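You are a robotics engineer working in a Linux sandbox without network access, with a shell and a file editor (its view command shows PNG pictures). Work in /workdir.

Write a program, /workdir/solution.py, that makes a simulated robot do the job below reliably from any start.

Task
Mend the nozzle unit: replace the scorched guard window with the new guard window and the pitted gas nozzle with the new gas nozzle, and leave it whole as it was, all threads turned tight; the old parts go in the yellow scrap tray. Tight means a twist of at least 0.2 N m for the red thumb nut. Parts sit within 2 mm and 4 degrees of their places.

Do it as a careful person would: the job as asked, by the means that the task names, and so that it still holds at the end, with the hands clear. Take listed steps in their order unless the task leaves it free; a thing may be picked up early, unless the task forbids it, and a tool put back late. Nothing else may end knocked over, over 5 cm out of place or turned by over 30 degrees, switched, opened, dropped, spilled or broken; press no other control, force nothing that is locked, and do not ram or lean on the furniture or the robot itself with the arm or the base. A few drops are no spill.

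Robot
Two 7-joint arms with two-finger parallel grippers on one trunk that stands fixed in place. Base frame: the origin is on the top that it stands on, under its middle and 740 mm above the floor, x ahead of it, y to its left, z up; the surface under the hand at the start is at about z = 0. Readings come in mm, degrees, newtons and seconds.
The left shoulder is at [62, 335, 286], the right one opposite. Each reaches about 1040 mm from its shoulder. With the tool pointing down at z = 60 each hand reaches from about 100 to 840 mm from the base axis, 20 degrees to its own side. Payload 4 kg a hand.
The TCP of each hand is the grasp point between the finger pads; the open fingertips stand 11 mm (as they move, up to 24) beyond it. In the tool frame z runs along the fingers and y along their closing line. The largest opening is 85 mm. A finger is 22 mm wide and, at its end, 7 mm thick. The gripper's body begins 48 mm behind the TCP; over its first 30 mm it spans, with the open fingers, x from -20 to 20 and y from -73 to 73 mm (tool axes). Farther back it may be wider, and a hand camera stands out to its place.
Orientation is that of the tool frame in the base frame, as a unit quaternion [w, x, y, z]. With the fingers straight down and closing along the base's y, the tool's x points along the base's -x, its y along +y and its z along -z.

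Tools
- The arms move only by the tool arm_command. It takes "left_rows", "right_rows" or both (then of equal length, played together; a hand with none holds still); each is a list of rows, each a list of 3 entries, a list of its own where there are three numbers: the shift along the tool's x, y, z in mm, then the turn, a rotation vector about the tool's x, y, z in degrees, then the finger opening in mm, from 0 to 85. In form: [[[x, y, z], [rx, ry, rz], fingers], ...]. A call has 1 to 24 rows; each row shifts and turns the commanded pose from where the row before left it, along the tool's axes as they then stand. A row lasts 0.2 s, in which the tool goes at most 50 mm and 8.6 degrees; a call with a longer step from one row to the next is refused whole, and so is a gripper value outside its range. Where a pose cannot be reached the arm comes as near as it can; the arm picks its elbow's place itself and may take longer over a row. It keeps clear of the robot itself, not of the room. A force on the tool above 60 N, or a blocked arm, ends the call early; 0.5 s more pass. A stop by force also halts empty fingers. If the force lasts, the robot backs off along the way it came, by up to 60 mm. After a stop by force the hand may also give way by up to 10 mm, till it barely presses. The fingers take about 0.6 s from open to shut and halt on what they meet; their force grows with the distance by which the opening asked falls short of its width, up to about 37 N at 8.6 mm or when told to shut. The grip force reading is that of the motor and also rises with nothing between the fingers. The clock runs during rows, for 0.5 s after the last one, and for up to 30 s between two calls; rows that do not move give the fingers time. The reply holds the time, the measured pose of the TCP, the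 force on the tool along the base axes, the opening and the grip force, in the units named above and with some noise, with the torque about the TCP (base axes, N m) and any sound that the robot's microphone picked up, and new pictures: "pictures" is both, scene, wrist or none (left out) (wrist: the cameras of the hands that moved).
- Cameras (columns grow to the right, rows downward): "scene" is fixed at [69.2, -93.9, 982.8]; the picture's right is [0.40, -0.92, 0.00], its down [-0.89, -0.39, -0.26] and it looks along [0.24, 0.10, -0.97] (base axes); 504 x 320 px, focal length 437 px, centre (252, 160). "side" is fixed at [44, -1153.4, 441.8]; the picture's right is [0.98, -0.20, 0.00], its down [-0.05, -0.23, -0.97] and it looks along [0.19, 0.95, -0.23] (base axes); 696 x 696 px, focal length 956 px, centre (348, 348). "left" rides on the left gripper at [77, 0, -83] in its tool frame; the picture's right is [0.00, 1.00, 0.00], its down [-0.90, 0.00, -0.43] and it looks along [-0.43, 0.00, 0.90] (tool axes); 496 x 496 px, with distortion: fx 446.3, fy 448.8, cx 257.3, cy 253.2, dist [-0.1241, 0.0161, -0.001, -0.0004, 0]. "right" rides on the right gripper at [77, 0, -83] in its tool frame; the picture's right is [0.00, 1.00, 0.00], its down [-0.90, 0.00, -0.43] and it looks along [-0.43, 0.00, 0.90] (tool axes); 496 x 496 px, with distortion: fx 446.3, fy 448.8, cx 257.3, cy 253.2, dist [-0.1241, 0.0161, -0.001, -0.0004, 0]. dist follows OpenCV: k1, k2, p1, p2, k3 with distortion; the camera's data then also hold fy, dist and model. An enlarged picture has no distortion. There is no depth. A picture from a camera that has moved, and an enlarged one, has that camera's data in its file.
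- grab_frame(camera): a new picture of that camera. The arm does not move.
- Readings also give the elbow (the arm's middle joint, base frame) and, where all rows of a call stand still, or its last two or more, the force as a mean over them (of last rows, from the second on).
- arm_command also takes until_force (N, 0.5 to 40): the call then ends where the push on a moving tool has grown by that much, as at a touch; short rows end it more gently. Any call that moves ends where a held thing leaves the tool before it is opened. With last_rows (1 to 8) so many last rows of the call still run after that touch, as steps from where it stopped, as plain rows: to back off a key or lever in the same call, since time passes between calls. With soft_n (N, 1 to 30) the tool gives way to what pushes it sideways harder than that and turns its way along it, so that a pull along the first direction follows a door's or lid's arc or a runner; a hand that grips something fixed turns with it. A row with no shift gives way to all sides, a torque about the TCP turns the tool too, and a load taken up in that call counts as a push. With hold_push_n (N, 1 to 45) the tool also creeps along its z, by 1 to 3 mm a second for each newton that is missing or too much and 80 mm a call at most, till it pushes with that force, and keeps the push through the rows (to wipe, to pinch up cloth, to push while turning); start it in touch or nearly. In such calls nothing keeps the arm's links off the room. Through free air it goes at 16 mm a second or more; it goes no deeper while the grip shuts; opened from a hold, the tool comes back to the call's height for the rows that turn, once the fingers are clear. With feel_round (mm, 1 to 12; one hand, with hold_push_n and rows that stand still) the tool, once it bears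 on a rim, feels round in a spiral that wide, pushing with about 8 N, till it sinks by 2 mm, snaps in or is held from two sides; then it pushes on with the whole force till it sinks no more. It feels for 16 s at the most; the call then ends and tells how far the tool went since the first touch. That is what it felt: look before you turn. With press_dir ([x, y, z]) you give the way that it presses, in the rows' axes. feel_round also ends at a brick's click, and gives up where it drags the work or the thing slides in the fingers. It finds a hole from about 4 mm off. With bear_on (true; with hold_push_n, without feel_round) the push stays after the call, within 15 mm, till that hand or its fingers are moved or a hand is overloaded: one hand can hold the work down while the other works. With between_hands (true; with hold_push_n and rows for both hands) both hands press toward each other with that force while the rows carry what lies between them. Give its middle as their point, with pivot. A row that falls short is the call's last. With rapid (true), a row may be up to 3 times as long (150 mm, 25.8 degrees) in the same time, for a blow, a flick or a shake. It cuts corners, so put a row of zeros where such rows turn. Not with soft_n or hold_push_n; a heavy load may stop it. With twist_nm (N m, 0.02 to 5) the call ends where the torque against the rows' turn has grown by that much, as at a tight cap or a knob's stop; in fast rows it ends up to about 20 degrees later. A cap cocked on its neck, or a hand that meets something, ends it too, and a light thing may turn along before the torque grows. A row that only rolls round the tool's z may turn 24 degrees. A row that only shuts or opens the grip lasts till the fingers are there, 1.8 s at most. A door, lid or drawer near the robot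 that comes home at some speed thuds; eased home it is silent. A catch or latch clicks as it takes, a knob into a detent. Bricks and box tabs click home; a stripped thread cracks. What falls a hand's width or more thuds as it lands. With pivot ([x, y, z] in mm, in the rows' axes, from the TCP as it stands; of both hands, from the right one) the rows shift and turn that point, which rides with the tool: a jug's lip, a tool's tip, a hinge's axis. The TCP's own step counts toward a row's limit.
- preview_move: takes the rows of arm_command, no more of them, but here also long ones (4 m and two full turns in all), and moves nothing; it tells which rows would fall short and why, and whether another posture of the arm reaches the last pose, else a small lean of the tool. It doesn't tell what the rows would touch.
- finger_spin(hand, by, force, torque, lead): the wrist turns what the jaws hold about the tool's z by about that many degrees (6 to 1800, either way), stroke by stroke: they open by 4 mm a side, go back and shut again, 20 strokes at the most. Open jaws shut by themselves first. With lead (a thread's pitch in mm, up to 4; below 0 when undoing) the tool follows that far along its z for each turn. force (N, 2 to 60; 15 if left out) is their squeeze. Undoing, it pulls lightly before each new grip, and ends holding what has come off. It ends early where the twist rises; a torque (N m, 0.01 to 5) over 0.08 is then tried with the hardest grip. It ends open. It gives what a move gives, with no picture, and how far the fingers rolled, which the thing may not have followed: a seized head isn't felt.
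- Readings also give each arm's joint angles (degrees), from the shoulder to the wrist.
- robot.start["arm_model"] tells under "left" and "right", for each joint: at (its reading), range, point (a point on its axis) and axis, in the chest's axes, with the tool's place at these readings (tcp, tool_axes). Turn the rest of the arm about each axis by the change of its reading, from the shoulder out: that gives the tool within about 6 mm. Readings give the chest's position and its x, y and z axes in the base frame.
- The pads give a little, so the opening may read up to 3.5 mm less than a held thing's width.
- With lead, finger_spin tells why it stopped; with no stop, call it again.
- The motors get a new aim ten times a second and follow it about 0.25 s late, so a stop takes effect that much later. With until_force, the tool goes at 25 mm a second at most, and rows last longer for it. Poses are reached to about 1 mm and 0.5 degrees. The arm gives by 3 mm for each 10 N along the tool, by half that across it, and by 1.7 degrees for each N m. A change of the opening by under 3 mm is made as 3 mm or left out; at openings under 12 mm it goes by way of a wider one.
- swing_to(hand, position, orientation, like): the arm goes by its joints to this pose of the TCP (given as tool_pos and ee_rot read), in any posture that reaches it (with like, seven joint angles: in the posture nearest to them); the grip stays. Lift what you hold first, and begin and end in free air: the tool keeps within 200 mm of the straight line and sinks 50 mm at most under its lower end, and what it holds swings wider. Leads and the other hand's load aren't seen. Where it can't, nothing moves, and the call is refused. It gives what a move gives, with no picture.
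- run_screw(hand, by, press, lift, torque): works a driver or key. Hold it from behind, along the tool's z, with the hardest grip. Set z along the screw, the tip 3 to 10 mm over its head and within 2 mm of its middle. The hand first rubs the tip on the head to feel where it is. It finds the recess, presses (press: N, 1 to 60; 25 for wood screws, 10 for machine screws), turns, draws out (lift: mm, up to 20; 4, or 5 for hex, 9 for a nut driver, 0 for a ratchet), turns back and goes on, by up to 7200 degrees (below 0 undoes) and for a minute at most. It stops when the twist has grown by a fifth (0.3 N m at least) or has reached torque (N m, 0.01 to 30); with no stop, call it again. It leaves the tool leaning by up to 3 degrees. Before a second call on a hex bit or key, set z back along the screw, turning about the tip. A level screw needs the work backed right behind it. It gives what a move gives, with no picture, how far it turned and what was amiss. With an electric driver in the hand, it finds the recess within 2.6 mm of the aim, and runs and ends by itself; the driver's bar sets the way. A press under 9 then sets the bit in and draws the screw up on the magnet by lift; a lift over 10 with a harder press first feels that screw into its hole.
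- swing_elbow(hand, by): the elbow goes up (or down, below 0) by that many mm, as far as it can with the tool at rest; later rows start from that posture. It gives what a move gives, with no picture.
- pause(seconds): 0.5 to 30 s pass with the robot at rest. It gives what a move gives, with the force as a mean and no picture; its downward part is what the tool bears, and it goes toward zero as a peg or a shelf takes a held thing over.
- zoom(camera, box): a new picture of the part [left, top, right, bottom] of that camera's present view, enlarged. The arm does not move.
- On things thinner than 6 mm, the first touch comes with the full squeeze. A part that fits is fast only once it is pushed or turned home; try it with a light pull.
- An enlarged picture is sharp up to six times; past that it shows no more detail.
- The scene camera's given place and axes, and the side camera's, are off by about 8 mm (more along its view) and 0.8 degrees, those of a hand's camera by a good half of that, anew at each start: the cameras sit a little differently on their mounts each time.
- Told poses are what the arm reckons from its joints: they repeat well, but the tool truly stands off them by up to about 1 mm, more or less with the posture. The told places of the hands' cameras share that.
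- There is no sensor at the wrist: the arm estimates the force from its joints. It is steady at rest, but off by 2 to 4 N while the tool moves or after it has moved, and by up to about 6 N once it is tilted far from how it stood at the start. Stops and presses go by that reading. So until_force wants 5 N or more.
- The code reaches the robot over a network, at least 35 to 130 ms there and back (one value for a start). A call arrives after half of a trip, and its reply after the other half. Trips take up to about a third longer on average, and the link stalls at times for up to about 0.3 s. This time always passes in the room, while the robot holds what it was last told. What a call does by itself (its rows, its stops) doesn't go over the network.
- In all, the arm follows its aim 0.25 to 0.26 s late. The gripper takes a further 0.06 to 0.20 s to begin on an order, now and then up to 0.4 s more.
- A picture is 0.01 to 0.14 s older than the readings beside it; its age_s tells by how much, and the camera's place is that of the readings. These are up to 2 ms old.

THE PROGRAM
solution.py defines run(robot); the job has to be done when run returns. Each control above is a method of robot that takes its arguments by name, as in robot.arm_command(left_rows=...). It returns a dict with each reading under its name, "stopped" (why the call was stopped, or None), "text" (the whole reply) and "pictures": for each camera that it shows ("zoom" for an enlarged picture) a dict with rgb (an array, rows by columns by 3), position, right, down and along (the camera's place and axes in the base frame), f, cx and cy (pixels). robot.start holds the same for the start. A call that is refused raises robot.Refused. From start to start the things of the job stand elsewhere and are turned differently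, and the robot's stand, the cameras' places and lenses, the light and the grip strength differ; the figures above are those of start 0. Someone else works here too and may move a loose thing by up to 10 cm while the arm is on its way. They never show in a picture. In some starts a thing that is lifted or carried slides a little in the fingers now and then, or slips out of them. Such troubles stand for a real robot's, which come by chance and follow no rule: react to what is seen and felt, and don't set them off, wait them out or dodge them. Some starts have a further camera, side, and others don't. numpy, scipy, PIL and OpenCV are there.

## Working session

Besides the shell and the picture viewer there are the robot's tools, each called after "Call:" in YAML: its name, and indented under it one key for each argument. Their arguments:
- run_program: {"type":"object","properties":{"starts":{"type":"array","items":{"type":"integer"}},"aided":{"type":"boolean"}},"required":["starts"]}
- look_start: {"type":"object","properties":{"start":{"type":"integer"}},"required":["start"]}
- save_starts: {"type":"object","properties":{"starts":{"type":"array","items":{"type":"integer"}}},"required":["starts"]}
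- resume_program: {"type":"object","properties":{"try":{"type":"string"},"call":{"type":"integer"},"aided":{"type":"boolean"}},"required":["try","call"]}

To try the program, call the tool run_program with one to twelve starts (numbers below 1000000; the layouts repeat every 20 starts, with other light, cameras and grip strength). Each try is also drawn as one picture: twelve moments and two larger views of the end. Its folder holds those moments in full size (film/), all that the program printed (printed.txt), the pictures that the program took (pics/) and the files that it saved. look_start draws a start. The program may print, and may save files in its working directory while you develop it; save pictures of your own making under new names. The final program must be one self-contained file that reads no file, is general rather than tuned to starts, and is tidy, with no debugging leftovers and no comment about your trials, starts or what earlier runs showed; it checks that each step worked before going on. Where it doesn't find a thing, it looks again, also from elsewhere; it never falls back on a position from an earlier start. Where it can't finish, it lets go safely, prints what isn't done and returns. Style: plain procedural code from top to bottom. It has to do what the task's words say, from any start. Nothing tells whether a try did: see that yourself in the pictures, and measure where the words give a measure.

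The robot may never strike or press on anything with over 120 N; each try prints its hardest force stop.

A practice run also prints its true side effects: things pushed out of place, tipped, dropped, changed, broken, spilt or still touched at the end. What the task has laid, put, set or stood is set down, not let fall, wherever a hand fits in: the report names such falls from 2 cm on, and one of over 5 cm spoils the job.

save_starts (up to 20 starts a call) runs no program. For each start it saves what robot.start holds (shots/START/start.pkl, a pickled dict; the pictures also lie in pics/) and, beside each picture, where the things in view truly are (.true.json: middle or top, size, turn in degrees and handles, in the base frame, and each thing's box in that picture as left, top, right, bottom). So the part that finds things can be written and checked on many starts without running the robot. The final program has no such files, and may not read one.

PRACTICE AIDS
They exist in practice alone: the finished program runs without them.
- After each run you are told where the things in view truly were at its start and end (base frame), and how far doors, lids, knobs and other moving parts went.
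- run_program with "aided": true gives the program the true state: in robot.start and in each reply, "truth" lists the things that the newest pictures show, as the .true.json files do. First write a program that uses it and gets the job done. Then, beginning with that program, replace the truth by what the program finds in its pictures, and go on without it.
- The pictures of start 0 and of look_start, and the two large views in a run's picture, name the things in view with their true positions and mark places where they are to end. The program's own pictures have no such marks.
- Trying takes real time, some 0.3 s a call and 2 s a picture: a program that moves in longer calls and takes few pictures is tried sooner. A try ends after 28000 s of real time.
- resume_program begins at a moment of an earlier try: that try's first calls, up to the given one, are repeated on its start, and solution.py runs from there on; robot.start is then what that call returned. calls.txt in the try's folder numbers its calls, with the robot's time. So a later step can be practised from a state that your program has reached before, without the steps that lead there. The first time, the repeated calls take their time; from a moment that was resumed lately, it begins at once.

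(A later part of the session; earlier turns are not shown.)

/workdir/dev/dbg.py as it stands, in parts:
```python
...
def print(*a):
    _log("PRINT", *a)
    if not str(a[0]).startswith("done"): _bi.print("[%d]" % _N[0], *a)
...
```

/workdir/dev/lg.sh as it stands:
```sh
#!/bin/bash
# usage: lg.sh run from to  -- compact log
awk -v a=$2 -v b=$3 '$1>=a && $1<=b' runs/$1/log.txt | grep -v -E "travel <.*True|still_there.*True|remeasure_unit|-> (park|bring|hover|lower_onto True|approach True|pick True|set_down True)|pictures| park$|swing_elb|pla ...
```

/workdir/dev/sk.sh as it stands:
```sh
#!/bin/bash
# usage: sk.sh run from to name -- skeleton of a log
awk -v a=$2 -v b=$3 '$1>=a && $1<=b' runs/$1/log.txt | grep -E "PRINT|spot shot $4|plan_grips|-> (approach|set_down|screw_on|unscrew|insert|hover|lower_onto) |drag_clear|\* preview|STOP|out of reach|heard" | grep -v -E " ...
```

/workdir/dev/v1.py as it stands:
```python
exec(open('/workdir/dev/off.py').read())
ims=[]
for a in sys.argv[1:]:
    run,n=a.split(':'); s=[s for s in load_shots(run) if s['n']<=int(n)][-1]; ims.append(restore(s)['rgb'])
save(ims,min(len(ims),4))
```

View /workdir/runs/018_start307/film.png

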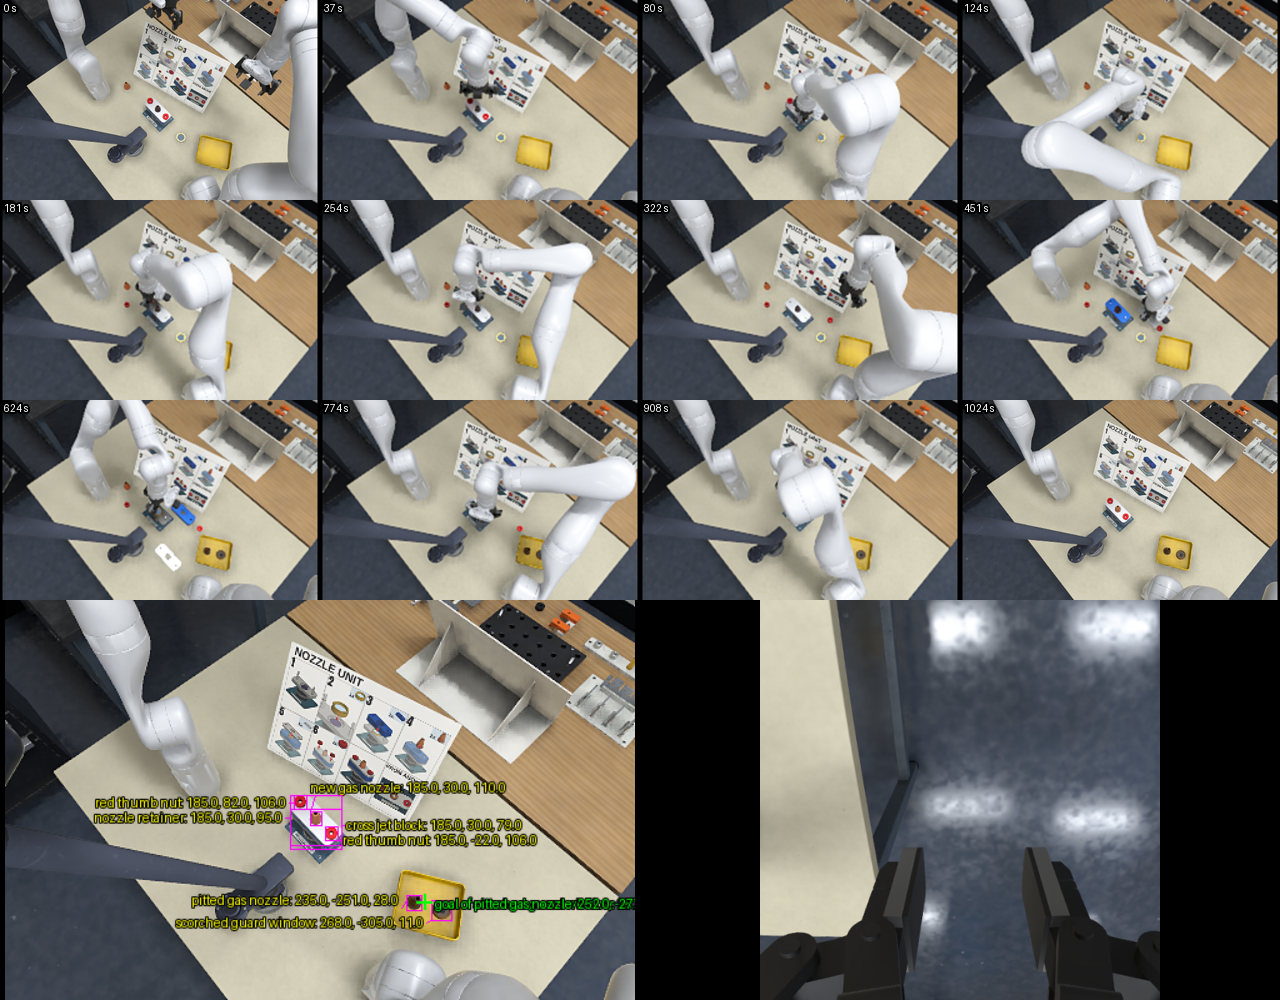

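```bash
cd /workdir; dev/lg.sh 018_start301 255 275 190; echo; dev/lg.sh 018_start302 222 246 190 | grep -v "measure shot.*None"
```

```text
255 measure shot new nozzle -> (<306.6 146.0 0.0|-0.0 -0.0 -0.0>,1.53) ERR [0.6 0. 0. ] yaw 0.0 tilt 0 raw 0.93 
256 * R 10 {uf: 9} <306.4 146.0 31.5|90.3 0.0> o 43.5 F [-0.4 0.6 2.1] Tz -0.01 j7 -2 el 321,-106,529 
257 measure shot new nozzle -> (<306.6 146.1 0.0|-0.0 -0.0 0.0>,1.51) ERR [0.6 0.1 0. ] yaw 0.0 tilt 0 raw 0.91 
258 * R 1 <306.4 146.3 31.8|90.2 0.1> o 25.5 F [-0.5 1.4 1.7] Tz -0.01 j7 -2 el 321,-106,528 
258 take new nozzle <-0.0 0.0 31.8|90.0 0.0> -> None <-0.0 0.2 31.8|90.0 0.0> 
259 * R 2 <306.1 146.7 47.1|90.2 0.0> o 25.5 F [ 0.3 0.7 -2.5] Tz -0.09 j7 -1 el 317,-111,536 
260 measure shot new nozzle -> (<306.3 146.6 14.9|0.2 -0.0 0.0>,1.47) ERR [ 1.3 0.5 -0.1] yaw 0.0 tilt 0 raw 0.87 
260 measure shot new nozzle -> (<306.3 146.6 15.0|0.2 -0.1 -0.0>,1.45) ERR [1.2 0.6 0. ] yaw 0.0 tilt 0 raw 0.85 
260 measure shot new nozzle -> (<306.2 146.6 15.3|0.2 -0.0 -0.4>,1.41) ERR [1.2 0.8 0.3] yaw 0.0 tilt 0 raw 0.81 
260 measure shot new nozzle -> (<306.3 146.5 9.4|0.2 -0.4 -0.1>,1.17) ERR [ 1.1 0.5 -5.6] yaw 0.0 tilt 0 raw 0.57 
260 measure shot new nozzle -> (<306.2 144.6 7.4|0.3 -0.4 -4.4>,1.17) ERR [ 1.1 0.4 -7.6] yaw 0.0 tilt 0 raw 0.57 
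260 measure shot new nozzle -> (None,0) raw 0.38 
260 measure shot new nozzle -> (None,0) raw 0.33 
260 measure shot new nozzle -> (None,0) raw 0.40 
260 measure shot new nozzle -> (None,0) raw 0.40 
260 measure_held shot -> True <-0.2 0.2 31.8|90.0 -0.0> 
260 insert new nozzle
260 line_up new nozzle
260 hover new nozzle unit
262 * R 9 <336.1 30.9 135.7|89.8 0.0> o 25.5 F [-0.6 0.7 0.1] Tz -0.02 j7 8 el 304,-232,614 
263 measure shot new nozzle -> (<336.6 30.9 104.2|-0.2 -0.1 0.1>,1.50) ERR [0.6 0.8 0.2] yaw 0.0 tilt 0 raw 0.90 
263 measure shot new nozzle -> (<336.6 30.8 104.3|-0.2 -0.1 0.1>,1.49) ERR [0.6 0.8 0.3] yaw 0.0 tilt 0 raw 0.89 
263 measure shot new nozzle -> (<336.6 30.9 104.6|-0.2 -0.1 -0.3>,1.48) ERR [0.5 1. 0.6] yaw 0.0 tilt 0 raw 0.88 
263 measure shot new nozzle -> (<336.6 30.8 96.8|-0.2 -0.2 0.1>,1.09) ERR [ 0.6 0.8 -7.2] yaw 0.0 tilt 0 raw 0.49 
263 measure shot new nozzle -> (<336.6 28.5 96.6|-0.2 -0.1 -5.1>,1.18) ERR [ 0.5 0.6 -7.4] yaw 0.0 tilt 0 raw 0.58 
263 measure shot new nozzle -> (<336.6 30.8 91.5|-0.2 -0.2 0.2>,1.11) ERR [ 0.5 0.8 -12.5] yaw 0.0 tilt 0 raw 0.51 
263 measure shot new nozzle -> (<336.5 28.0 93.9|-0.2 -0.1 -4.9>,1.10) ERR [ 0.5 0.1 -10.2] yaw 0.0 tilt 0 raw 0.50 
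263 measure shot new nozzle -> (<336.5 30.9 85.0|-0.2 -0.1 0.2>,1.11) ERR [ 0.5 0.8 -19. ] yaw 0.0 tilt 0 raw 0.51 
263 measure shot new nozzle -> (None,0) raw 0.44 
263 measure_held shot -> True <-0.3 0.1 31.7|90.0 0.0> 
264 * R 3 {uf: 9} <335.8 30.1 128.0|89.3 0.0> o 25.5 F [-0.4 0.8 1.1] Tz 0.12 j7 7 el 306,-230,612 
264 -> line_up <336.1 30.6 86.0|-0.4 0.0 -0.0> 
265 * R 9 {uf: 9} <335.7 30.3 118.0|89.3 0.0> o 25.5 F [-0.2 0.5 2.4] Tz -0.05 j7 6 el 309,-226,609 TOUCH8
266 * R 1 <335.7 30.3 117.9|89.3 0.0> o 44.8 F [-0.1 0.9 2.1] Tz -0.04 j7 6 el 309,-226,609 
267 * R 4 <335.3 30.4 216.5|89.3 -0.2> o 44.8 F [-0.7 1.1 0.2] Tz -0.11 j7 13 el 272,-256,642 
268 measure shot new nozzle -> (<336.2 30.5 87.8|89.6 -0.0 -0.0>,1.56) ERR [1.2 0.5 1.8] yaw 0.0 tilt 0 raw 0.96 
268 back_in_seat shot new nozzle -> False 
268 find new nozzle
268 look_over (336.07,30.63,0) 240
270 * R 4 <335.8 81.5 239.3|89.8 0.0> o 44.5 F [-0.8 1.1 0. ] Tz -0.01 j7 12 el 279,-218,627 
271 -> look_over shot 
271 measure shot new nozzle -> (<335.9 30.6 87.7|89.6 0.0 -0.3>,1.57) ERR [0.8 0.6 1.7] yaw 0.0 tilt 0 raw 0.97 
271 back_in_seat shot new nozzle -> False 
271 measure shot new nozzle -> (None,0) raw 0.00 
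271 measure shot new nozzle -> (None,0) raw 0.00 
271 measure shot new nozzle -> (None,0) raw 0.00 
271 measure shot new nozzle -> (<335.8 30.9 88.9|-0.4 -0.2 -0.6>,1.54) ERR [0.7 1.2 2.9] yaw 0.0 tilt 0 raw 0.94 
271 measure shot new nozzle -> (<335.8 31.1 89.1|-0.4 -0.2 -0.6>,1.54) ERR [0.7 1.3 3.1] yaw 0.0 tilt 0 raw 0.94 
271 measure shot new nozzle -> (<334.7 36.5 99.1|-0.4 0.4 -2.1>,1.25) ERR [-0.1 7.4 13.1] yaw 0.0 tilt 0 raw 0.65 
271 measure shot new nozzle -> (<333.6 41.7 101.5|-0.4 1.6 1.8>,1.14) ERR [-0.7 10.9 15.5] yaw 0.0 tilt 0 raw 0.54 
271 measure shot new nozzle -> (None,0) raw 0.20 
271 measure shot new nozzle -> (None,0) raw 0.00 
271 measure shot new nozzle -> (None,0) raw 0.00 
271 measure shot new nozzle -> (None,0) raw 0.00 
271 measure shot new nozzle -> (None,0) raw 0.00 
271 measure shot new nozzle -> (None,0) raw 0.00 
271 measure shot new nozzle -> (None,0) raw 0.00 
271 measure shot new nozzle -> (<336.2 51.0 109.8|-0.2 -0.0 101.1>,1.17) ERR [ 1.1 -2.6 -4.8] yaw 0.0 tilt 0 raw 0.57 
271 measure shot new nozzle -> (<366.9 38.2 109.0|-90.1 0.1 99.5>,1.02) ERR [ 8.2 8.3 -5. ] yaw 0.0 tilt 0 raw 0.63 
271 measure shot new nozzle -> (None,0) raw 0.39 
271 measure shot new nozzle -> (<335.7 43.1 108.1|-1.8 0.0 100.9>,1.23) ERR [ -0. -10.4 -6.5] yaw 0.0 tilt 0 raw 0.63 
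271 measure shot new nozzle -> (None,0) raw 0.39 
271 measure shot new nozzle -> (<335.9 54.7 120.8|1.7 -0.0 103.8>,1.06) ERR [1.6 1.4 5.1] yaw 0.0 tilt 0 raw 0.46 
271 measure shot new nozzle -> (<365.4 45.7 120.0|-89.2 0.1 99.7>,0.96) ERR [ 6.7 15.3 5.9] yaw 0.0 tilt 0 raw 0.56 
271 measure shot new nozzle -> (None,0) raw 0.60 
271 measure shot new nozzle -> (<334.1 48.7 119.7|9.4 -0.0 101.7>,1.08) ERR [ 3. -4.5 4.9] yaw 0.0 tilt 0 raw 0.59 
271 measure shot new nozzle -> (None,0) raw 0.00 
271 measure shot new nozzle -> (None,0) raw 0.00 
271 measure shot new nozzle -> (None,0) raw 0.00 
271 measure shot new nozzle -> (None,0) raw 0.70 
271 measure shot new nozzle -> (None,0) raw 0.38 
271 measure shot new nozzle -> (None,0) raw 0.28 
271 measure shot new nozzle -> (<306.6 26.4 110.2|-74.3 0.0 -101.7>,0.92) ERR [-5.8 2.7 -4.6] yaw 0.0 tilt 0 raw 0.45 
271 measure shot new nozzle -> (<367.2 33.1 108.8|90.6 0.1 -100.0>,1.01) ERR [ 8.5 2.8 -5.4] yaw 0.0 tilt 0 raw 0.57 
271 measure shot new nozzle -> (None,0) raw 0.45 
271 measure shot new nozzle -> (None,0) raw 0.33 
271 measure shot new nozzle -> (None,0) raw 0.39 
271 measure shot new nozzle -> (None,0) raw 0.25 
271 measure shot new nozzle -> (<304.0 37.9 119.5|-87.6 -0.1 -100.8>,0.93) ERR [-7.5 8.9 5. ] yaw 0.0 tilt 0 raw 0.51 
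271 measure shot new nozzle -> (None,0) raw 0.37 
271 measure shot new nozzle -> (<365.2 42.4 120.7|90.9 0.1 -99.0>,0.95) ERR [ 6.5 12. 7. ] yaw 0.0 tilt 0 raw 0.53 
271 measure shot new nozzle -> (None,0) raw 0.35 
271 spot shot new nozzle -> True <335.8 30.9 88.9|-0.4 -0.2 -0.6>ERR [0.7 1.2 2.9] yaw 0.0 tilt 0 
271 -> find None 
271 -> insert True 
271 pick new nozzle unit 0
271 approach new nozzle right <-0.0 0.0 31.8|90.0 0.0>
272 * R 1 <336.0 81.2 239.4|89.8 0.0> o 44.8 F [-1. 0.9 0.3] Tz -0.03 j7 12 el 279,-218,627 
274 * R 4 <336.0 31.8 203.8|89.8 0.6> o 44.5 F [0.1 1.7 1.8] Tz -0.09 j7 12 el 280,-249,636 
275 measure shot new nozzle -> (<336.0 30.6 88.0|-0.4 -0.1 -0.2>,1.52) ERR [0.9 0.7 2. ] yaw 0.0 tilt 0 raw 0.92 

222 * R 1 <189.8 -729.3 379.9|-1.9 -0.1> o 56.8 F [-0.1 0. 0.4] Tz 0.04 j7 70 el 87,-433,693 
224 * R 24 <558.5 -165.5 314.9|-24.3 8.9> o 56.8 F [-1.5 -1.3 0.3] Tz -0.24 j7 -43 el 306,-289,625 
225 * R 21 <153.5 261.3 94.1|-40.2 15.0> o 56.8 F [-1.4 -0.7 0.5] Tz -0.18 j7 -109 el 175,-46,574 
226 measure shot new window -> (<152.7 265.7 -0.0|0.0 -0.0 -0.0>,1.53) ERR [-0.3 -0.3 -0. ] yaw 0.0 tilt 0 raw 0.93 
226 measure shot new window -> (<158.5 261.3 21.0|73.3 0.0 90.0>,1.07) ERR [12.2 -6.7 14. ] yaw 0.0 tilt 0 raw 0.47 
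226 spot shot new window -> True <152.7 265.7 -0.0|0.0 -0.0 -0.0>ERR [-0.3 -0.3 -0. ] yaw 0.0 tilt 0 
226 still_there shot new window -> False 
226 -> approach False 
226 -> pick False 
226 pick new window unit 1
226 approach new window right <6.1 -5.1 28.6|-40.0 15.0>
227 * R 1 <153.7 261.0 93.8|-40.2 15.1> o 56.8 F [-1.9 -0.5 0.3] Tz -0.16 j7 -109 el 175,-46,574 
229 * R 3 <159.4 260.0 93.7|-40.0 14.9> o 56.8 F [-1.9 -1.4 -0.1] Tz -0.20 j7 -108 el 178,-45,572 
230 measure shot new window -> (<152.8 265.4 -0.0|0.0 -0.0 -0.0>,1.53) ERR [-0.2 -0.6 -0. ] yaw 0.0 tilt 0 raw 0.93 
231 * R 4 <158.9 260.8 46.5|-40.0 14.9> o 56.8 F [-1.3 -1.6 0. ] Tz -0.10 j7 -107 el 185,-27,549 
232 measure shot new window -> (<152.5 265.6 -0.0|0.0 -0.0 -0.0>,1.51) ERR [-0.5 -0.4 -0. ] yaw 0.0 tilt 0 raw 0.91 
233 * R 4 {uf: 9} <159.0 260.6 27.8|-39.8 15.2> o 56.8 F [-2.2 0. 0.8] Tz 0.08 j7 -107 el 193,-22,540 
234 measure shot new window -> (<152.6 265.7 -0.0|0.0 -0.0 -0.0>,1.51) ERR [-0.4 -0.3 -0. ] yaw 0.0 tilt 0 raw 0.91 
235 * R 1 <159.0 260.7 28.2|-39.9 15.1> o 41.5 F [-2.3 0. 0.9] Tz 0.08 j7 -107 el 193,-22,540 
235 take new window <6.1 -5.1 28.6|-40.0 15.0> -> None <-0.0 8.1 28.2|90.0 15.0> 
236 * R 2 <159.2 260.3 43.1|-39.9 15.1> o 41.5 F [-1.8 -0.6 -0.2] Tz -0.22 j7 -108 el 190,-28,548 
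237 measure shot new window -> (<152.7 265.8 14.5|-130.0 0.2 0.1>,1.51) ERR [-0.3 -0.2 -0.5] yaw 0.0 tilt 0 raw 0.91 
237 measure shot new window -> (<152.9 265.6 14.7|-130.0 0.2 0.1>,1.49) ERR [-0.1 -0.4 -0.3] yaw 0.0 tilt 0 raw 0.89 
237 measure shot new window -> (<152.7 265.8 14.4|-130.0 0.2 0.3>,1.51) ERR [-0.3 -0.2 -0.6] yaw 0.0 tilt 0 raw 0.91 
237 measure_held shot -> True <-0.1 8.5 28.3|90.0 15.4> 
237 insert new window
237 line_up new window
237 hover new window unit
237 -> line_up None 
237 -> insert False 
237 insert new window
237 line_up new window
237 hover new window unit
237 -> line_up None 
237 -> insert False 
237 set_down new window aside
237 hover new window aside
239 * R 13 <91.3 109.9 53.0|29.9 15.4> o 41.5 F [-1.2 0.4 -0.8] Tz 0.01 j7 -59 el 213,-65,574 
240 measure shot new window -> (<84.0 105.5 25.1|-60.1 -0.0 -0.2>,1.58) ERR [-1. -0.5 0.1] yaw 0.0 tilt 0 raw 0.98 
240 measure shot new window -> (<83.9 105.5 25.1|-60.1 -0.0 -0.2>,1.57) ERR [-1. -0.5 0.1] yaw 0.0 tilt 0 raw 0.97 
240 measure shot new window -> (<83.9 105.4 25.0|-60.1 -0.0 -0.3>,1.58) ERR [-1.1 -0.5 0. ] yaw 0.0 tilt 0 raw 0.98 
240 measure_held shot -> True <-0.1 8.5 28.3|90.0 15.4> 
240 lower_onto <84.9 105.3 0.0|-60.0 0.0 0.0>
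241 * R 4 {uf: 9} <92.0 109.3 37.9|29.9 15.5> o 41.5 F [-0.7 -1.1 0.1] Tz -0.18 j7 -59 el 216,-58,566 
242 * R 8 {uf: 6} <93.1 109.4 28.3|29.9 15.4> o 41.5 F [-0.1 -0.9 0.7] Tz -0.23 j7 -58 el 217,-53,561 TOUCH6
243 * R 1 <93.0 109.4 28.2|29.9 15.4> o 56.4 F [-0.3 -0.7 0.2] Tz -0.23 j7 -58 el 217,-53,561 
244 * R 3 <93.5 109.3 93.1|29.8 15.3> o 56.4 F [-0.9 -1.5 -0.3] Tz -0.09 j7 -58 el 206,-86,596 
245 back_in_seat shot new window -> False 
245 measure shot new window -> (<86.0 105.3 -0.0|-60.0 0.0 0.0>,1.57) ERR [-0. -0.7 -0. ] yaw 0.0 tilt 0 raw 0.97 
245 pick new window unit 0
245 approach new window right <-0.0 -0.0 27.7|100.0 0.0>
246 * R 1 <93.1 109.3 92.7|29.9 15.4> o 56.4 F [-0.9 -1.1 -0.2] Tz -0.12 j7 -58 el 206,-85,595 
```

```bash
cd /workdir; cat > /tmp/t3.py <<'E'
import re,glob,collections,numpy as np
np.set_printoptions(precision=1,suppress=True,linewidth=200)
Z={'new window':62,'block':66,'new nozzle':86,'retainer':92,'first nut':98,'second nut':98,'old nozzle':86,'old window':62}
D=collections.defaultdict(list)
for d in sorted(sum([glob.glob(f'/workdir/runs/{r}_start*') for r in ('011','014','015','016','017','018')],[])):
    L=open(d+'/log.txt').read().split('\n')
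    for a,b in zip(L,L[1:]):
        m=re.search(r'back_in_seat shot (.*) ->\s+(\w+)',b); k=re.search(r'measure shot (.*) ->\s+\(<([^>]*)>,([\d.]+)\)\s*ERR \[(.*)\] yaw \S+ tilt (\S+)',a)
        if m and k:
            p=np.array(k[2].replace('|',' ').split(),float); e=np.array(k[4].split(),float)
            truez=p[2]-e[2]-Z[m[1]]
            D[m[1].split()[-1],'seated' if abs(truez)<1 and float(k[5])%180<3 else 'not',m[2]].append((p[2]-Z[m[1]],np.hypot(p[4],p[5]),float(k[3]),truez))
for k in sorted(D):
    v=np.array(D[k]); print(k,len(v),'dz',np.percentile(v[:,0],[0,5,50,95,100]),'tilt',v[:,1].max().round(1),'merit',v[:,2].min(), v.tolist() if len(v)<6 and 0 else '', v if len(v)<7 else '')
E
python3 /tmp/t3.py; dev/lg.sh 018_start311 358 416 190 | grep -v "measure shot" | cut -c1-130; grep -h "finger_sp" runs/018_start30[12]/log.txt | cut -c1-600
```

```text
('block', 'not', 'False') 1 dz [2. 2. 2. 2. 2.] tilt 1.8 merit 1.55  [[2.  1.8 1.6 2. ]]
('block', 'seated', 'True') 31 dz [-1.1 -0.9 -0.5  0.5  0.6] tilt 1.1 merit 1.4  
('nozzle', 'not', 'True') 4 dz [-0.2 -0.1  0.2  1.   1.1] tilt 0.5 merit 0.96  [[ -0.2   0.5   1.  -86. ]
 [  0.3   0.2   1.1 -86. ]
 [  1.1   0.3   1.1 -86. ]
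 [  0.2   0.4   1.1 -86. ]]
('nozzle', 'seated', 'False') 2 dz [1.7 1.7 1.8 1.8 1.8] tilt 0.3 merit 1.56  [[1.8 0.  1.6 0. ]
 [1.7 0.3 1.6 0. ]]
('nozzle', 'seated', 'True') 32 dz [-1.2 -0.9 -0.2  1.1  1.2] tilt 0.7 merit 1.18  
('nut', 'not', 'False') 5 dz [-2.2 -0.6  6.   6.2  6.3] tilt 1.3 merit 1.14  [[ 6.3  0.8  1.6  7. ]
 [ 5.8  0.4  1.5  7. ]
 [-2.2  0.7  1.1  7. ]
 [ 6.   1.   1.5  7. ]
 [ 6.   1.3  1.5  7. ]]
('nut', 'seated', 'True') 62 dz [-1.4 -0.6  0.   1.2  1.4] tilt 1.8 merit 1.28  
('retainer', 'seated', 'True') 57 dz [-1.2 -0.9 -0.2  0.8  1.6] tilt 1.1 merit 1.47  
('window', 'not', 'False') 1 dz [-1.7 -1.7 -1.7 -1.7 -1.7] tilt 0.8 merit 1.29  [[-1.7  0.8  1.3  2. ]]
('window', 'not', 'True') 1 dz [-0.8 -0.8 -0.8 -0.8 -0.8] tilt 0.2 merit 1.41  [[-0.8  0.2  1.4  2. ]]
('window', 'seated', 'True') 30 dz [-1.4 -1.1 -0.3  0.8  0.8] tilt 1.4 merit 1.39  
358 * R 1 <210.9 -22.3 27.0|50.1 -0.0> o 27.5 F [ 1.5 -5. -0.5] Tz -0.05 j7 -32 el 201,-133,630 
358 take second nut <0.0 0.0 27.0|-10.0 0.0> -> None <-0.0 -0.3 27.0|90.0 0.0> 
359 * R 2 <210.5 -22.3 41.7|50.1 0.1> o 27.5 F [ 0. -4.3 -1.2] Tz -0.29 j7 -32 el 197,-147,639 
360 measure_held shot -> True <-0.0 -0.2 27.0|90.0 -0.0> 
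360 screw_on second nut
360 line_up second nut
360 hover second nut unit
362 * R 22 <238.8 -6.9 100.1|83.8 0.0> o 0.0 F [ 0.4 -3.1 0.9] Tz -0.17 j7 2 el 217,-202,655 STOP stopped in row 7 (right hand): t
362 PRINT the second nut slipped out of the fingers
363 * R 3 <238.7 -6.7 100.0|83.8 0.0> o 0.0 F [ 0.6 -3.7 0.9] Tz -0.16 j7 2 el 217,-202,655 
364 * R 1 <238.7 -6.7 100.0|83.8 0.0> o 38.0 F [ 0.7 -3.7 1. ] Tz -0.16 j7 2 el 217,-202,655 
364 find second nut
364 look_over (238.78,-6.75,0) 240
366 * R 6 <238.7 44.1 239.8|89.8 0.1> o 38.0 F [ 2.4 -3.3 0.7] Tz 0.04 j7 12 el 183,-237,678 
367 -> look_over shot 
367 back_in_seat shot second nut -> False 
367 spot shot second nut -> True <224.6 26.9 16.0|-6.2 0.0>ERR [-0.4 -0.1 0. ] yaw 0.0 tilt 180 
367 -> find None 
367 look_over (216.26,-263.41,0) 240
369 * R 10 <216.1 -211.7 239.9|90.0 -0.1> o 38.0 F [ 3.8 -1.2 -0.1] Tz -0.02 j7 62 el -24,-350,698 
370 -> look_over shot 
370 back_in_seat shot tray -> False 
370 spot shot tray -> True <215.7 -263.2 0.0|68.0 0.0 -0.0>ERR [-0.3 -0.2 0. ] yaw 0.0 tilt 0 
370 look_over (225.95,-230.69,0) 240
372 * R 3 <225.6 -178.9 239.8|90.0 0.0> o 38.0 F [ 3.4 -3.9 0.6] Tz -0.02 j7 54 el 9,-346,703 
373 -> look_over shot 
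373 back_in_seat shot old nozzle -> False 
373 spot shot old nozzle -> True <226.1 -231.1 4.0|169.1 -0.0 0.0>ERR [-0.9 -0.1 0. ] yaw 0.0 tilt 0 
373 look_over (203.20,-293.59,0) 240
375 * R 4 <203.7 -242.3 240.8|90.0 0.1> o 38.0 F [ 2.8 -1.6 -0.1] Tz -0.08 j7 68 el -57,-352,690 
376 -> look_over shot 
376 back_in_seat shot old window -> False 
376 spot shot old window -> True <203.1 -293.4 4.0|167.5 -0.0 -0.0>ERR [-0.9 -0.4 0. ] yaw 0.0 tilt 0 
376 pick second nut unit 0
376 approach second nut right <-2.1 -11.8 -10.5|-100.0 -40.0 0.0>
377 * R 1 <203.8 -242.0 240.7|90.1 0.1> o 38.0 F [ 2.7 -1.5 -0.1] Tz -0.08 j7 68 el -56,-352,690 
379 * R 11 <223.3 38.7 91.2|94.0 40.0> o 38.0 F [ 0.4 -3.1 1.8] Tz -0.11 j7 1 el 226,-17,513 
381 * R 3 <224.9 40.2 49.8|93.7 40.0> o 38.0 F [ 1.7 -4.7 2.6] Tz -0.11 j7 0 el 229,-2,488 
383 * R 5 {uf: 9} <224.3 39.5 26.4|93.6 40.0> o 38.0 F [ 1.2 -2.8 2.2] Tz -0.10 j7 -0 el 231,5,474 
385 * R 1 <224.3 39.7 26.5|94.1 40.0> o 27.5 F [ 0.2 -3.4 1.9] Tz -0.01 j7 0 el 233,5,473 
385 take second nut <-2.1 -11.8 -10.5|-100.0 -40.0 0.0> -> None <-0.0 -12.2 -10.5|-90.0 -40.0 -0.0> 
386 * R 2 <224.0 39.0 41.8|94.0 40.1> o 27.5 F [ 0.2 -3.1 0.1] Tz -0.23 j7 1 el 231,-0,483 
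387 measure_held shot -> True <-0.1 -12.1 -10.5|-90.0 -39.8 -0.0> 
387 screw_on second nut
387 line_up second nut
387 hover second nut unit
387 -> line_up None 
387 -> screw_on False 
387 screw_on second nut
387 line_up second nut
387 hover second nut unit
387 -> line_up None 
387 -> screw_on False 
387 set_down second nut aside
387 hover second nut aside
389 * R 20 <205.1 126.6 50.7|169.7 -49.9> o 27.5 F [ 0.2 -1.2 0. ] Tz -0.11 j7 95 el 461,-215,341 
390 measure_held shot -> True <-0.2 -12.0 -10.4|-90.0 -39.8 -0.0> 
390 lower_onto <194.3 128.1 13.5|80.0 0.0 -90.0>
391 * R 4 {uf: 9} <203.7 125.9 35.1|170.3 -50.5> o 27.5 F [ 0.7 -1.6 -0.5] Tz -0.18 j7 97 el 462,-213,327 
392 * R 8 {uf: 6} <204.3 125.9 26.2|170.5 -50.8> o 27.5 F [ 0.5 -0.8 1.1] Tz -0.28 j7 97 el 463,-212,321 TOUCH6
393 * R 1 <204.4 126.3 26.0|170.3 -50.3> o 38.5 F [ 0.2 -1.3 -1.2] Tz -0.39 j7 97 el 463,-214,323 
394 * R 3 <204.9 126.7 92.1|170.3 -50.2> o 38.5 F [ 1.2 -3. -1.5] Tz -0.58 j7 94 el 458,-221,367 
395 back_in_seat shot second nut -> False 
395 pick second nut unit 0
395 approach second nut right <-0.0 -15.7 25.4|90.0 -57.0>
396 * R 1 <204.7 126.8 92.1|170.3 -50.3> o 38.5 F [ 1.2 -2.6 -1.2] Tz -0.57 j7 94 el 458,-220,367 
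398 * R 13 <168.4 131.5 96.2|170.0 33.3> o 38.5 F [-0.5 -4.3 0.7] Tz 0.54 j7 32 el 146,-25,562 
400 * R 3 <168.3 132.4 60.4|168.6 32.9> o 38.5 F [ 1.6 -3.1 2.2] Tz 0.38 j7 29 el 145,-7,542 
402 * R 7 {uf: 9} <168.8 132.8 29.4|168.7 32.9> o 38.5 F [ 3.3 -2.4 2. ] Tz 0.35 j7 26 el 144,8,523 
403 spot shot second nut -> False <193.6 128.2 13.5|82.5 0.0 -90.0>ERR [-0.3 0.3 -0.5] yaw 0.0 tilt 90 
404 * R 1 <169.0 132.6 29.3|168.7 32.9> o 27.2 F [ 3. -2.4 1.9] Tz 0.33 j7 26 el 144,8,523 
404 take second nut <-0.0 -15.7 25.4|90.0 -57.0> -> None <-0.0 -15.8 25.0|90.0 -57.0> 
405 * R 2 <169.3 132.6 44.4|168.6 32.9> o 27.2 F [ 3.2 -2.9 -1.4] Tz -0.01 j7 27 el 144,-0,532 
406 measure_held shot -> True <-0.1 -15.5 25.3|90.0 -56.9> 
406 screw_on second nut
406 line_up second nut
406 hover second nut unit
406 -> line_up None 
406 -> screw_on False 
406 screw_on second nut
406 line_up second nut
406 hover second nut unit
406 -> line_up None 
406 -> screw_on False 
406 set_down second nut aside
406 hover second nut aside
408 * R 17 <200.6 127.2 50.3|169.6 -56.7> o 27.2 F [ 1.4 -1.7 -1.4] Tz -0.38 j7 99 el 465,-220,312 
409 measure_held shot -> True <-0.2 -15.2 25.3|90.0 -56.7> 
409 lower_onto <185.4 129.7 0.0|80.0 0.0 0.0>
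410 * R 3 {uf: 9} <199.7 127.2 34.7|169.6 -57.2> o 27.2 F [ 0.1 -1.3 -0.9] Tz -0.15 j7 100 el 465,-215,300 
411 * R 8 {uf: 6} <200.2 127.7 25.7|170.2 -56.7> o 27.2 F [ 1.2 -2.2 0.1] Tz -0.33 j7 101 el 465,-214,296 TOUCH6
412 * R 1 <200.2 127.7 25.6|170.3 -56.7> o 38.5 F [ 1.6 -2.4 -0.5] Tz -0.35 j7 101 el 465,-215,296 
413 * R 3 <200.6 127.3 91.9|170.1 -56.5> o 38.5 F [ 1.7 -1.5 -2.5] Tz -0.71 j7 97 el 463,-221,341 
414 back_in_seat shot second nut -> False 
414 pick second nut unit 0
414 approach second nut right <-0.0 0.0 27.0|90.0 0.0>
415 * R 1 <200.4 127.2 91.8|170.2 -56.6> o 38.5 F [ 1.9 -1.7 -2.4] Tz -0.70 j7 98 el 463,-221,340 
367  651.2     * L finger_sp 0 {'by': 300, 'force': 30, 'torque': 0.3, 'lead': 1.25} <335.3 -22.3 125.5|-67.6 0.6 -179.9> o 41.5 F [ 1.7  1.2 -0.9] Tz -0.22 j7 31 el 147,120,640 STOP the twist at the wrist rose to the torque asked for fingers rolled: 8.0
425  831.1     * R finger_sp 0 {'by': 300, 'force': 30, 'torque': 0.3, 'lead': 1.25} <335.6 81.9 124.8|56.7 0.9 180.0> o 41.5 F [0.2 1.1 1.8] Tz -0.05 j7 -9 el 238,-147,620  fingers rolled: 300.0
427  844.0     * R finger_sp 0 {'by': 300, 'force': 30, 'torque': 0.3, 'lead': 1.25} <335.4 81.8 125.7|55.8 1.0 179.9> o 41.5 F [1.7 1.  0.9] Tz -0.01 j7 -9 el 237,-147,620 STOP the twist at the wrist rose to the torque asked for fingers rolled: 1.0
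380  711.3     * R finger_sp 0 {'by': 300, 'force': 30, 'torque': 0.3, 'lead': 1.25} <235.2 -121.7 125.7|5.4 0.1 179.7> o 41.5 F [-0.6 -1.1  0.3] Tz 0.12 j7 -35 el 103,-239,694 STOP the twist at the wrist rose to the torque asked for fingers rolled: 222.0
434  834.9     * R finger_sp 0 {'by': 300, 'force': 30, 'torque': 0.3, 'lead': 1.25} <234.8 -17.7 125.3|58.9 -0.1 -179.9> o 41.1 F [-2.   0.   0.6] Tz -0.01 j7 -16 el 188,-221,671 STOP the twist at the wrist rose to the torque asked for fingers rolled: 2.0
```

```bash
cd /workdir; cat >> /tmp/t3.py <<'E'
print()
for d in sorted(sum([glob.glob(f'/workdir/runs/{r}_start*') for r in ('011','014','015','016','017','018')],[])):
    L=open(d+'/log.txt').read().split('\n')
    for a,b in zip(L,L[1:]):
        m=re.search(r'back_in_seat shot (.*) ->\s+(\w+)',b); k=re.search(r'measure shot (.*) ->\s+\(<([^>]*)>,([\d.]+)\)\s*ERR \[(.*)\] yaw \S+ tilt (\S+)',a)
        if m and k and 'nut' not in m[1]:
            p=np.array(k[2].replace('|',' ').split(),float); e=np.array(k[4].split(),float)
            if abs(p[2]-e[2]-Z[m[1]])>=1: print(d[-12:],' '.join(a.split()),m[2])
E
python3 /tmp/t3.py | sed -n '/^$/,$p'
```

```text
/011_start15 239 411.5 measure shot new window -> (<285.2 30.3 60.3|-89.6 -0.7 0.3>,1.29) ERR [-0.9 2.4 -3.7] yaw 0.0 tilt 7 raw 0.69 cpu 0.0 False
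/011_start15 242 413.8 measure shot new window -> (<285.2 30.3 61.2|-89.6 0.1 0.2>,1.41) ERR [-0.9 2.3 -2.8] yaw 0.0 tilt 7 raw 0.81 cpu 0.0 True
s/014_start9 409 745.0 measure shot new nozzle -> (<284.8 129.8 85.8|89.9 0.4 0.3>,0.96) ERR [77.9 -3.1 85.8] yaw 0.0 tilt 0 raw 0.84 cpu 0.0 True
s/015_start9 90 186.7 measure shot new nozzle -> (<284.4 130.3 86.3|89.9 0.1 0.2>,1.07) ERR [77.5 -2.7 86.3] yaw 0.0 tilt 0 raw 0.95 cpu 0.0 True
s/016_start3 210 389.6 measure shot new nozzle -> (<470.0 -15.7 87.1|0.2 -0.2 0.2>,1.11) ERR [-44.1 -78.8 87.1] yaw 0.0 tilt 0 raw 0.91 cpu 0.0 True
s/016_start9 192 384.8 measure shot new nozzle -> (<285.0 130.6 86.2|89.9 -0.4 0.0>,1.07) ERR [78.1 -2.6 86.2] yaw 0.0 tilt 0 raw 0.95 cpu 0.0 True
/017_start11 247 438.4 measure shot block -> (<334.8 -19.9 68.0|90.2 1.8 -0.3>,1.55) ERR [-0.3 0.5 0. ] yaw 0.2 tilt 2 raw 0.95 cpu 0.1 False
```

```bash
cd /workdir; dev/lg.sh 011_start15 226 275 190 | grep -v -E "measure shot.*None" | awk '!/measure shot/ || c[$1]++<2' | cut -c1-150; echo; dev/sk.sh 016_start9 185 330 "new" | head -30; python3 dev/v1.py 011_start15:235 011_start15:239 011_start15:242 017_start11:247
```

```text
226 measure shot new window -> (<334.4 212.2 -0.0|0.0 -0.0 -0.0>,1.43) ERR [ 0.4 0.2 -0. ] yaw 0.0 tilt 0 raw 0.83 
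227 * L 4 {uf: 9} <334.5 211.8 27.6|-60.2 -0.1> o 56.1 F [0. 0.2 0.9] Tz 0.27 j7 5 el 287,291,638 
228 measure shot new window -> (<334.4 212.1 -0.0|-0.0 -0.0 -0.0>,1.47) ERR [ 0.4 0.1 -0. ] yaw 0.0 tilt 0 raw 0.87 
229 * L 1 <334.6 212.0 27.9|-59.7 -0.1> o 41.5 F [0.3 0.3 1.1] Tz 0.31 j7 4 el 287,291,638 
229 take new window <0.0 0.0 27.7|-60.0 0.0> -> None <-0.0 0.2 27.9|90.0 0.0> 
230 * L 2 <334.2 212.0 42.7|-59.7 -0.2> o 41.5 F [-0.7 0.6 -1.6] Tz 0.15 j7 6 el 274,303,647 
231 measure shot new window -> (<333.9 212.6 13.6|-149.8 0.1 0.3>,1.46) ERR [-0.1 0.6 -0.4] yaw 0.0 tilt 0 raw 0.86 
231 measure shot new window -> (<334.0 212.3 13.9|-149.8 0.0 1.3>,1.45) ERR [-0.1 0.4 -0.1] yaw 0.0 tilt 0 raw 0.85 
231 measure_held shot -> True <0.1 0.7 28.8|90.0 0.1> 
231 insert new window
231 line_up new window
231 hover new window unit
233 * L 13 <285.2 30.1 106.6|-59.7 0.3> o 41.5 F [0.1 0.3 0.8] Tz 0.26 j7 -14 el 236,228,654 
234 measure shot new window -> (<285.1 30.5 78.7|-149.7 0.0 0.1>,1.34) ERR [ 0.1 0.5 -0.3] yaw 0.0 tilt 0 raw 0.77 
234 measure shot new window -> (<285.3 30.3 79.0|-149.7 0.0 0.8>,1.41) ERR [ 0.2 0.4 -0.1] yaw 0.0 tilt 0 raw 0.84 
234 measure_held shot -> True <0.1 6.0 36.0|90.0 5.2> 
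235 * L 2 {uf: 9} <288.0 24.6 106.5|-59.7 5.2> o 41.5 F [-0.6 0.1 -1.7] Tz 0.18 j7 -14 el 254,214,641 
235 -> line_up <285.2 30.4 62.0|-149.6 0.0 -0.0> 
236 * L 4 {uf: 10} <288.5 23.7 95.4|-59.6 5.0> o 41.5 F [-0.4 1.4 4.2] Tz 0.19 j7 -15 el 259,208,636 
237 * L 1 <288.6 23.6 95.4|-59.6 5.0> o 56.1 F [-0.3 1.1 -0.6] Tz 0.20 j7 -15 el 259,208,636 
238 * L 3 <288.4 24.4 158.3|-59.6 4.9> o 56.1 F [-0.7 1.7 -0.9] Tz 0.09 j7 -11 el 229,239,660 
239 measure shot new window -> (<285.2 30.3 60.3|-89.6 -0.7 0.3>,1.29) ERR [-0.9 2.4 -3.7] yaw 0.0 tilt 7 raw 0.69 
239 back_in_seat shot new window -> False 
239 find new window
239 look_over (285.23,30.39,0) 240
241 * L 4 <311.6 -13.8 239.5|-59.9 0.3> o 56.1 F [-0.3 1.3 -0.6] Tz 0.18 j7 -7 el 207,254,673 
242 -> look_over shot 
242 measure shot new window -> (<285.2 30.3 61.2|-89.6 0.1 0.2>,1.41) ERR [-0.9 2.3 -2.8] yaw 0.0 tilt 7 raw 0.81 
242 back_in_seat shot new window -> True 
242 -> find None 
242 -> insert True 
242 bring block unit
242 pick block unit 0
242 approach block left <0.0 0.0 26.2|0.0 0.0>
243 * L 1 <311.6 -13.5 239.5|-59.9 0.2> o 68.0 F [-0.2 1.4 -0.7] Tz 0.18 j7 -7 el 206,254,673 
245 * L 13 <459.4 280.3 90.8|-30.2 0.1> o 68.0 F [-0.7 1.6 -1.2] Tz 0.13 j7 9 el 278,359,644 
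246 measure shot block -> (<524.9 342.5 -0.0|-22.2 -0.0 -0.0>,1.07) ERR [-3.1 -3.5 -0. ] yaw 6.8 tilt 0 raw 0.47 
246 measure shot block -> (<485.0 370.2 -0.0|-28.8 -0.0 -0.0>,1.19) ERR [-43. 24.2 -0. ] yaw 0.2 tilt 0 raw 0.59 
246 spot shot block -> True <524.9 342.5 -0.0|-22.2 -0.0 -0.0>ERR [-3.1 -3.5 -0. ] yaw 6.8 tilt 0 
246 still_there shot block -> False 
246 -> approach False 
246 -> pick False 
246 pick block unit 1
246 approach block left <0.0 0.0 26.2|0.0 0.0>
247 * L 1 <459.7 279.8 90.9|-30.2 0.1> o 68.0 F [ 0.1 1.4 -0.9] Tz 0.10 j7 9 el 279,359,644 
249 * L 5 <525.3 342.9 90.7|-22.1 -0.0> o 68.0 F [-0.3 0.9 -0.6] Tz 0.09 j7 12 el 307,389,622 
250 measure shot block -> (<527.9 346.2 -0.0|-28.8 -0.0 -0.0>,1.46) ERR [-0.1 0.2 -0. ] yaw 0.2 tilt 0 raw 0.86 
251 * L 3 <527.7 346.2 53.7|-28.7 0.2> o 68.0 F [-0.5 1.6 -1.2] Tz 0.20 j7 17 el 330,396,602 
252 measure shot block -> (<528.0 346.0 -0.0|-28.7 -0.0 -0.0>,1.46) ERR [-0. 0. -0.] yaw 0.3 tilt 0 raw 0.86 
253 * L 6 {uf: 9} <527.9 347.0 26.1|-28.7 0.2> o 68.0 F [ 0.3 -0.1 -0.1] Tz 0.13 j7 16 el 347,395,587 
254 measure shot block -> (<527.9 346.0 -0.0|-28.7 -0.0 0.0>,1.37) ERR [-0.1 0. -0. ] yaw 0.3 tilt 0 raw 0.77 
255 * L 1 <527.8 346.2 25.8|-28.7 -0.0> o 54.1 F [-0.1 -0.7 -0.6] Tz 0.24 j7 15 el 346,392,588 
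255 take block <0.0 0.0 26.2|0.0 0.0> -> None <-0.1 0.0 25.8|0.0 0.0> 
256 * L 2 <527.6 345.9 41.1|-28.7 -0.1> o 54.1 F [-0.6 0.9 -4.1] Tz 0.11 j7 16 el 337,393,597 
257 measure shot block -> (<527.7 346.3 14.8|-28.7 -0.3 0.3>,1.38) ERR [-0.4 0.3 -0.2] yaw 0.3 tilt 0 raw 0.78 
257 measure shot block -> (<527.6 346.2 14.8|-28.7 -0.4 -0.0>,1.36) ERR [-0.4 0.2 -0.2] yaw 0.3 tilt 0 raw 0.76 
257 measure_held shot -> True <-0.0 -0.1 26.0|-0.1 0.2> 
257 insert block
257 line_up block
257 hover block unit
259 * L 24 <364.5 74.5 127.1|-75.0 0.2> o 54.1 F [-0.1 1. -4.6] Tz 0.19 j7 14 el 260,277,653 
260 * L 5 <285.1 30.5 143.6|-89.7 0.2> o 54.1 F [-1. 1.2 -5.2] Tz 0.16 j7 14 el 232,257,663 
261 measure shot block -> (<285.5 30.7 107.4|-89.5 0.5 -0.3>,1.35) ERR [ 0.6 0.6 -0.6] yaw 0.5 tilt 0 raw 0.75 
261 measure shot block -> (<285.5 30.7 107.2|-89.5 0.5 -0.2>,1.34) ERR [ 0.5 0.6 -0.8] yaw 0.5 tilt 0 raw 0.74 
261 measure_held shot -> True <-0.1 -0.3 36.2|-0.2 -0.3> 
262 * L 1 {uf: 9} <285.1 30.8 147.0|-89.7 -0.2> o 54.1 F [-0.2 0.8 -5.5] Tz 0.19 j7 14 el 228,261,665 
262 -> line_up <285.3 30.4 66.0|-89.6 0.0 0.0> 
263 * L 13 {uf: 10} <285.3 30.1 101.9|-89.9 -0.1> o 54.1 F [-1. 2.3 -3.3] Tz 0.08 j7 10 el 252,235,648 TOUCH13
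264 * L 1 <285.2 30.1 101.9|-89.9 -0.5> o 68.7 F [-0.4 0.8 -0.8] Tz 0.11 j7 10 el 250,236,649 
265 * L 3 <284.9 29.5 178.4|-89.8 -0.6> o 68.7 F [ 0.2 0.5 -1.8] Tz 0.17 j7 18 el 210,275,675 
266 measure shot block -> (<285.3 30.5 65.2|-89.6 0.5 -0.1>,1.51) ERR [ 0.3 0.4 -0.8] yaw 0.4 tilt 0 raw 0.91 
266 back_in_seat shot block -> True 
266 -> insert True 
266 bring new nozzle unit
266 pick new nozzle unit 0
266 approach new nozzle right <-0.0 0.0 31.8|70.0 0.0>
268 * L 24 <190.5 729.8 381.8|2.1 -0.2> o 68.7 F [-1.3 -0.2 0.1] Tz 0.25 j7 71 el 91,431,693 
269 * R 1 <189.6 -729.3 380.0|-2.1 -0.1> o 44.9 F [-0.4 -0.1 1.3] Tz 0.00 j7 70 el 88,-431,693 
271 * R 24 <465.4 -51.2 199.7|51.1 -0.0> o 44.9 F [-1. -0.8 1.3] Tz -0.11 j7 4 el 275,-263,641 
272 * R 9 <223.0 159.6 113.6|70.3 0.1> o 44.9 F [ 0.7 1.2 -0.6] Tz -0.15 j7 -19 el 227,-102,597 
273 measure shot new nozzle -> (<222.2 164.6 -0.0|-0.0 0.0 -0.0>,1.54) ERR [ 0.2 0.6 -0. ] yaw 0.0 tilt 0 raw 0.94 
274 * R 3 <221.7 164.8 79.4|70.2 0.1> o 44.5 F [0.7 0.3 0.3] Tz -0.03 j7 -20 el 232,-84,581 
275 measure shot new nozzle -> (<222.2 164.6 -0.0|-0.0 0.0 -0.0>,1.55) ERR [ 0.2 0.6 -0. ] yaw 0.0 tilt 0 raw 0.95 

189 spot shot new window -> True <385.7 109.8 -0.0|-0.0 -0.0 -0.0>ERR [-0.3 1.8 -0. ] yaw 0.0 tilt 0 
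198 plan_grips retainer aside -> ((right,<0.0 0.0 21.4|0.0 0.0 180.0>
210 -> approach True 
215 -> hover <184.8 255.0 0.0|30.0 0.0 0.0> 
218 -> lower_onto True 
221 -> set_down True 
221 PRINT done: retainer to aside
221 plan_grips retainer unit -> ((right,<0.0 0.0 21.4|0.0 0.0 180.0>
229 -> approach True 
234 * R 8 <234.2 202.3 155.9|56.2 -0.0 -179.7> o 62.7 F [-1.5 0.2 -1.5] Tz 0.08 j7 -27 el 208,-84,594 heard: thud
234 PRINT INJECT retainer <214.8 225.3 113.2|45.0 0.0 0.0>
235 PRINT the retainer slipped out of the fingers
246 spot shot new window -> True <385.4 108.6 -0.0|-0.0 -0.0 0.0>ERR [-0.6 0.6 -0. ] yaw 0.0 tilt 0 
252 plan_grips retainer unit -> () 
252 plan_grips retainer aside -> () 
252 drag_clear retainer
252 PRINT the retainer cant be gripped where it lies and is dragged clear
269 spot shot new window -> True <385.3 108.5 -0.0|0.0 0.0 0.0>ERR [-0.7 0.5 -0. ] yaw 0.0 tilt 0 
275 plan_grips retainer unit -> ((right,<0.0 0.0 21.4|0.0 0.0 180.0>
283 -> approach True 
288 -> hover <284.8 130.0 92.0|90.1 -0.0 0.0> 
294 -> insert True 
294 PRINT done: retainer to unit
294 plan_grips retainer aside -> ((right,<0.0 0.0 21.4|0.0 0.0 180.0>
302 -> approach True 
308 PRINT INJECT retainer <241.2 194.9 147.9|60.0 0.1 -0.0>
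309 PRINT the retainer slipped out of the fingers
320 spot shot new window -> True <385.4 108.9 -0.0|-0.0 -0.0 0.0>ERR [-0.6 0.9 -0. ] yaw 0.0 tilt 0 
326 plan_grips retainer aside -> () 
326 plan_grips retainer aside -> () 
```

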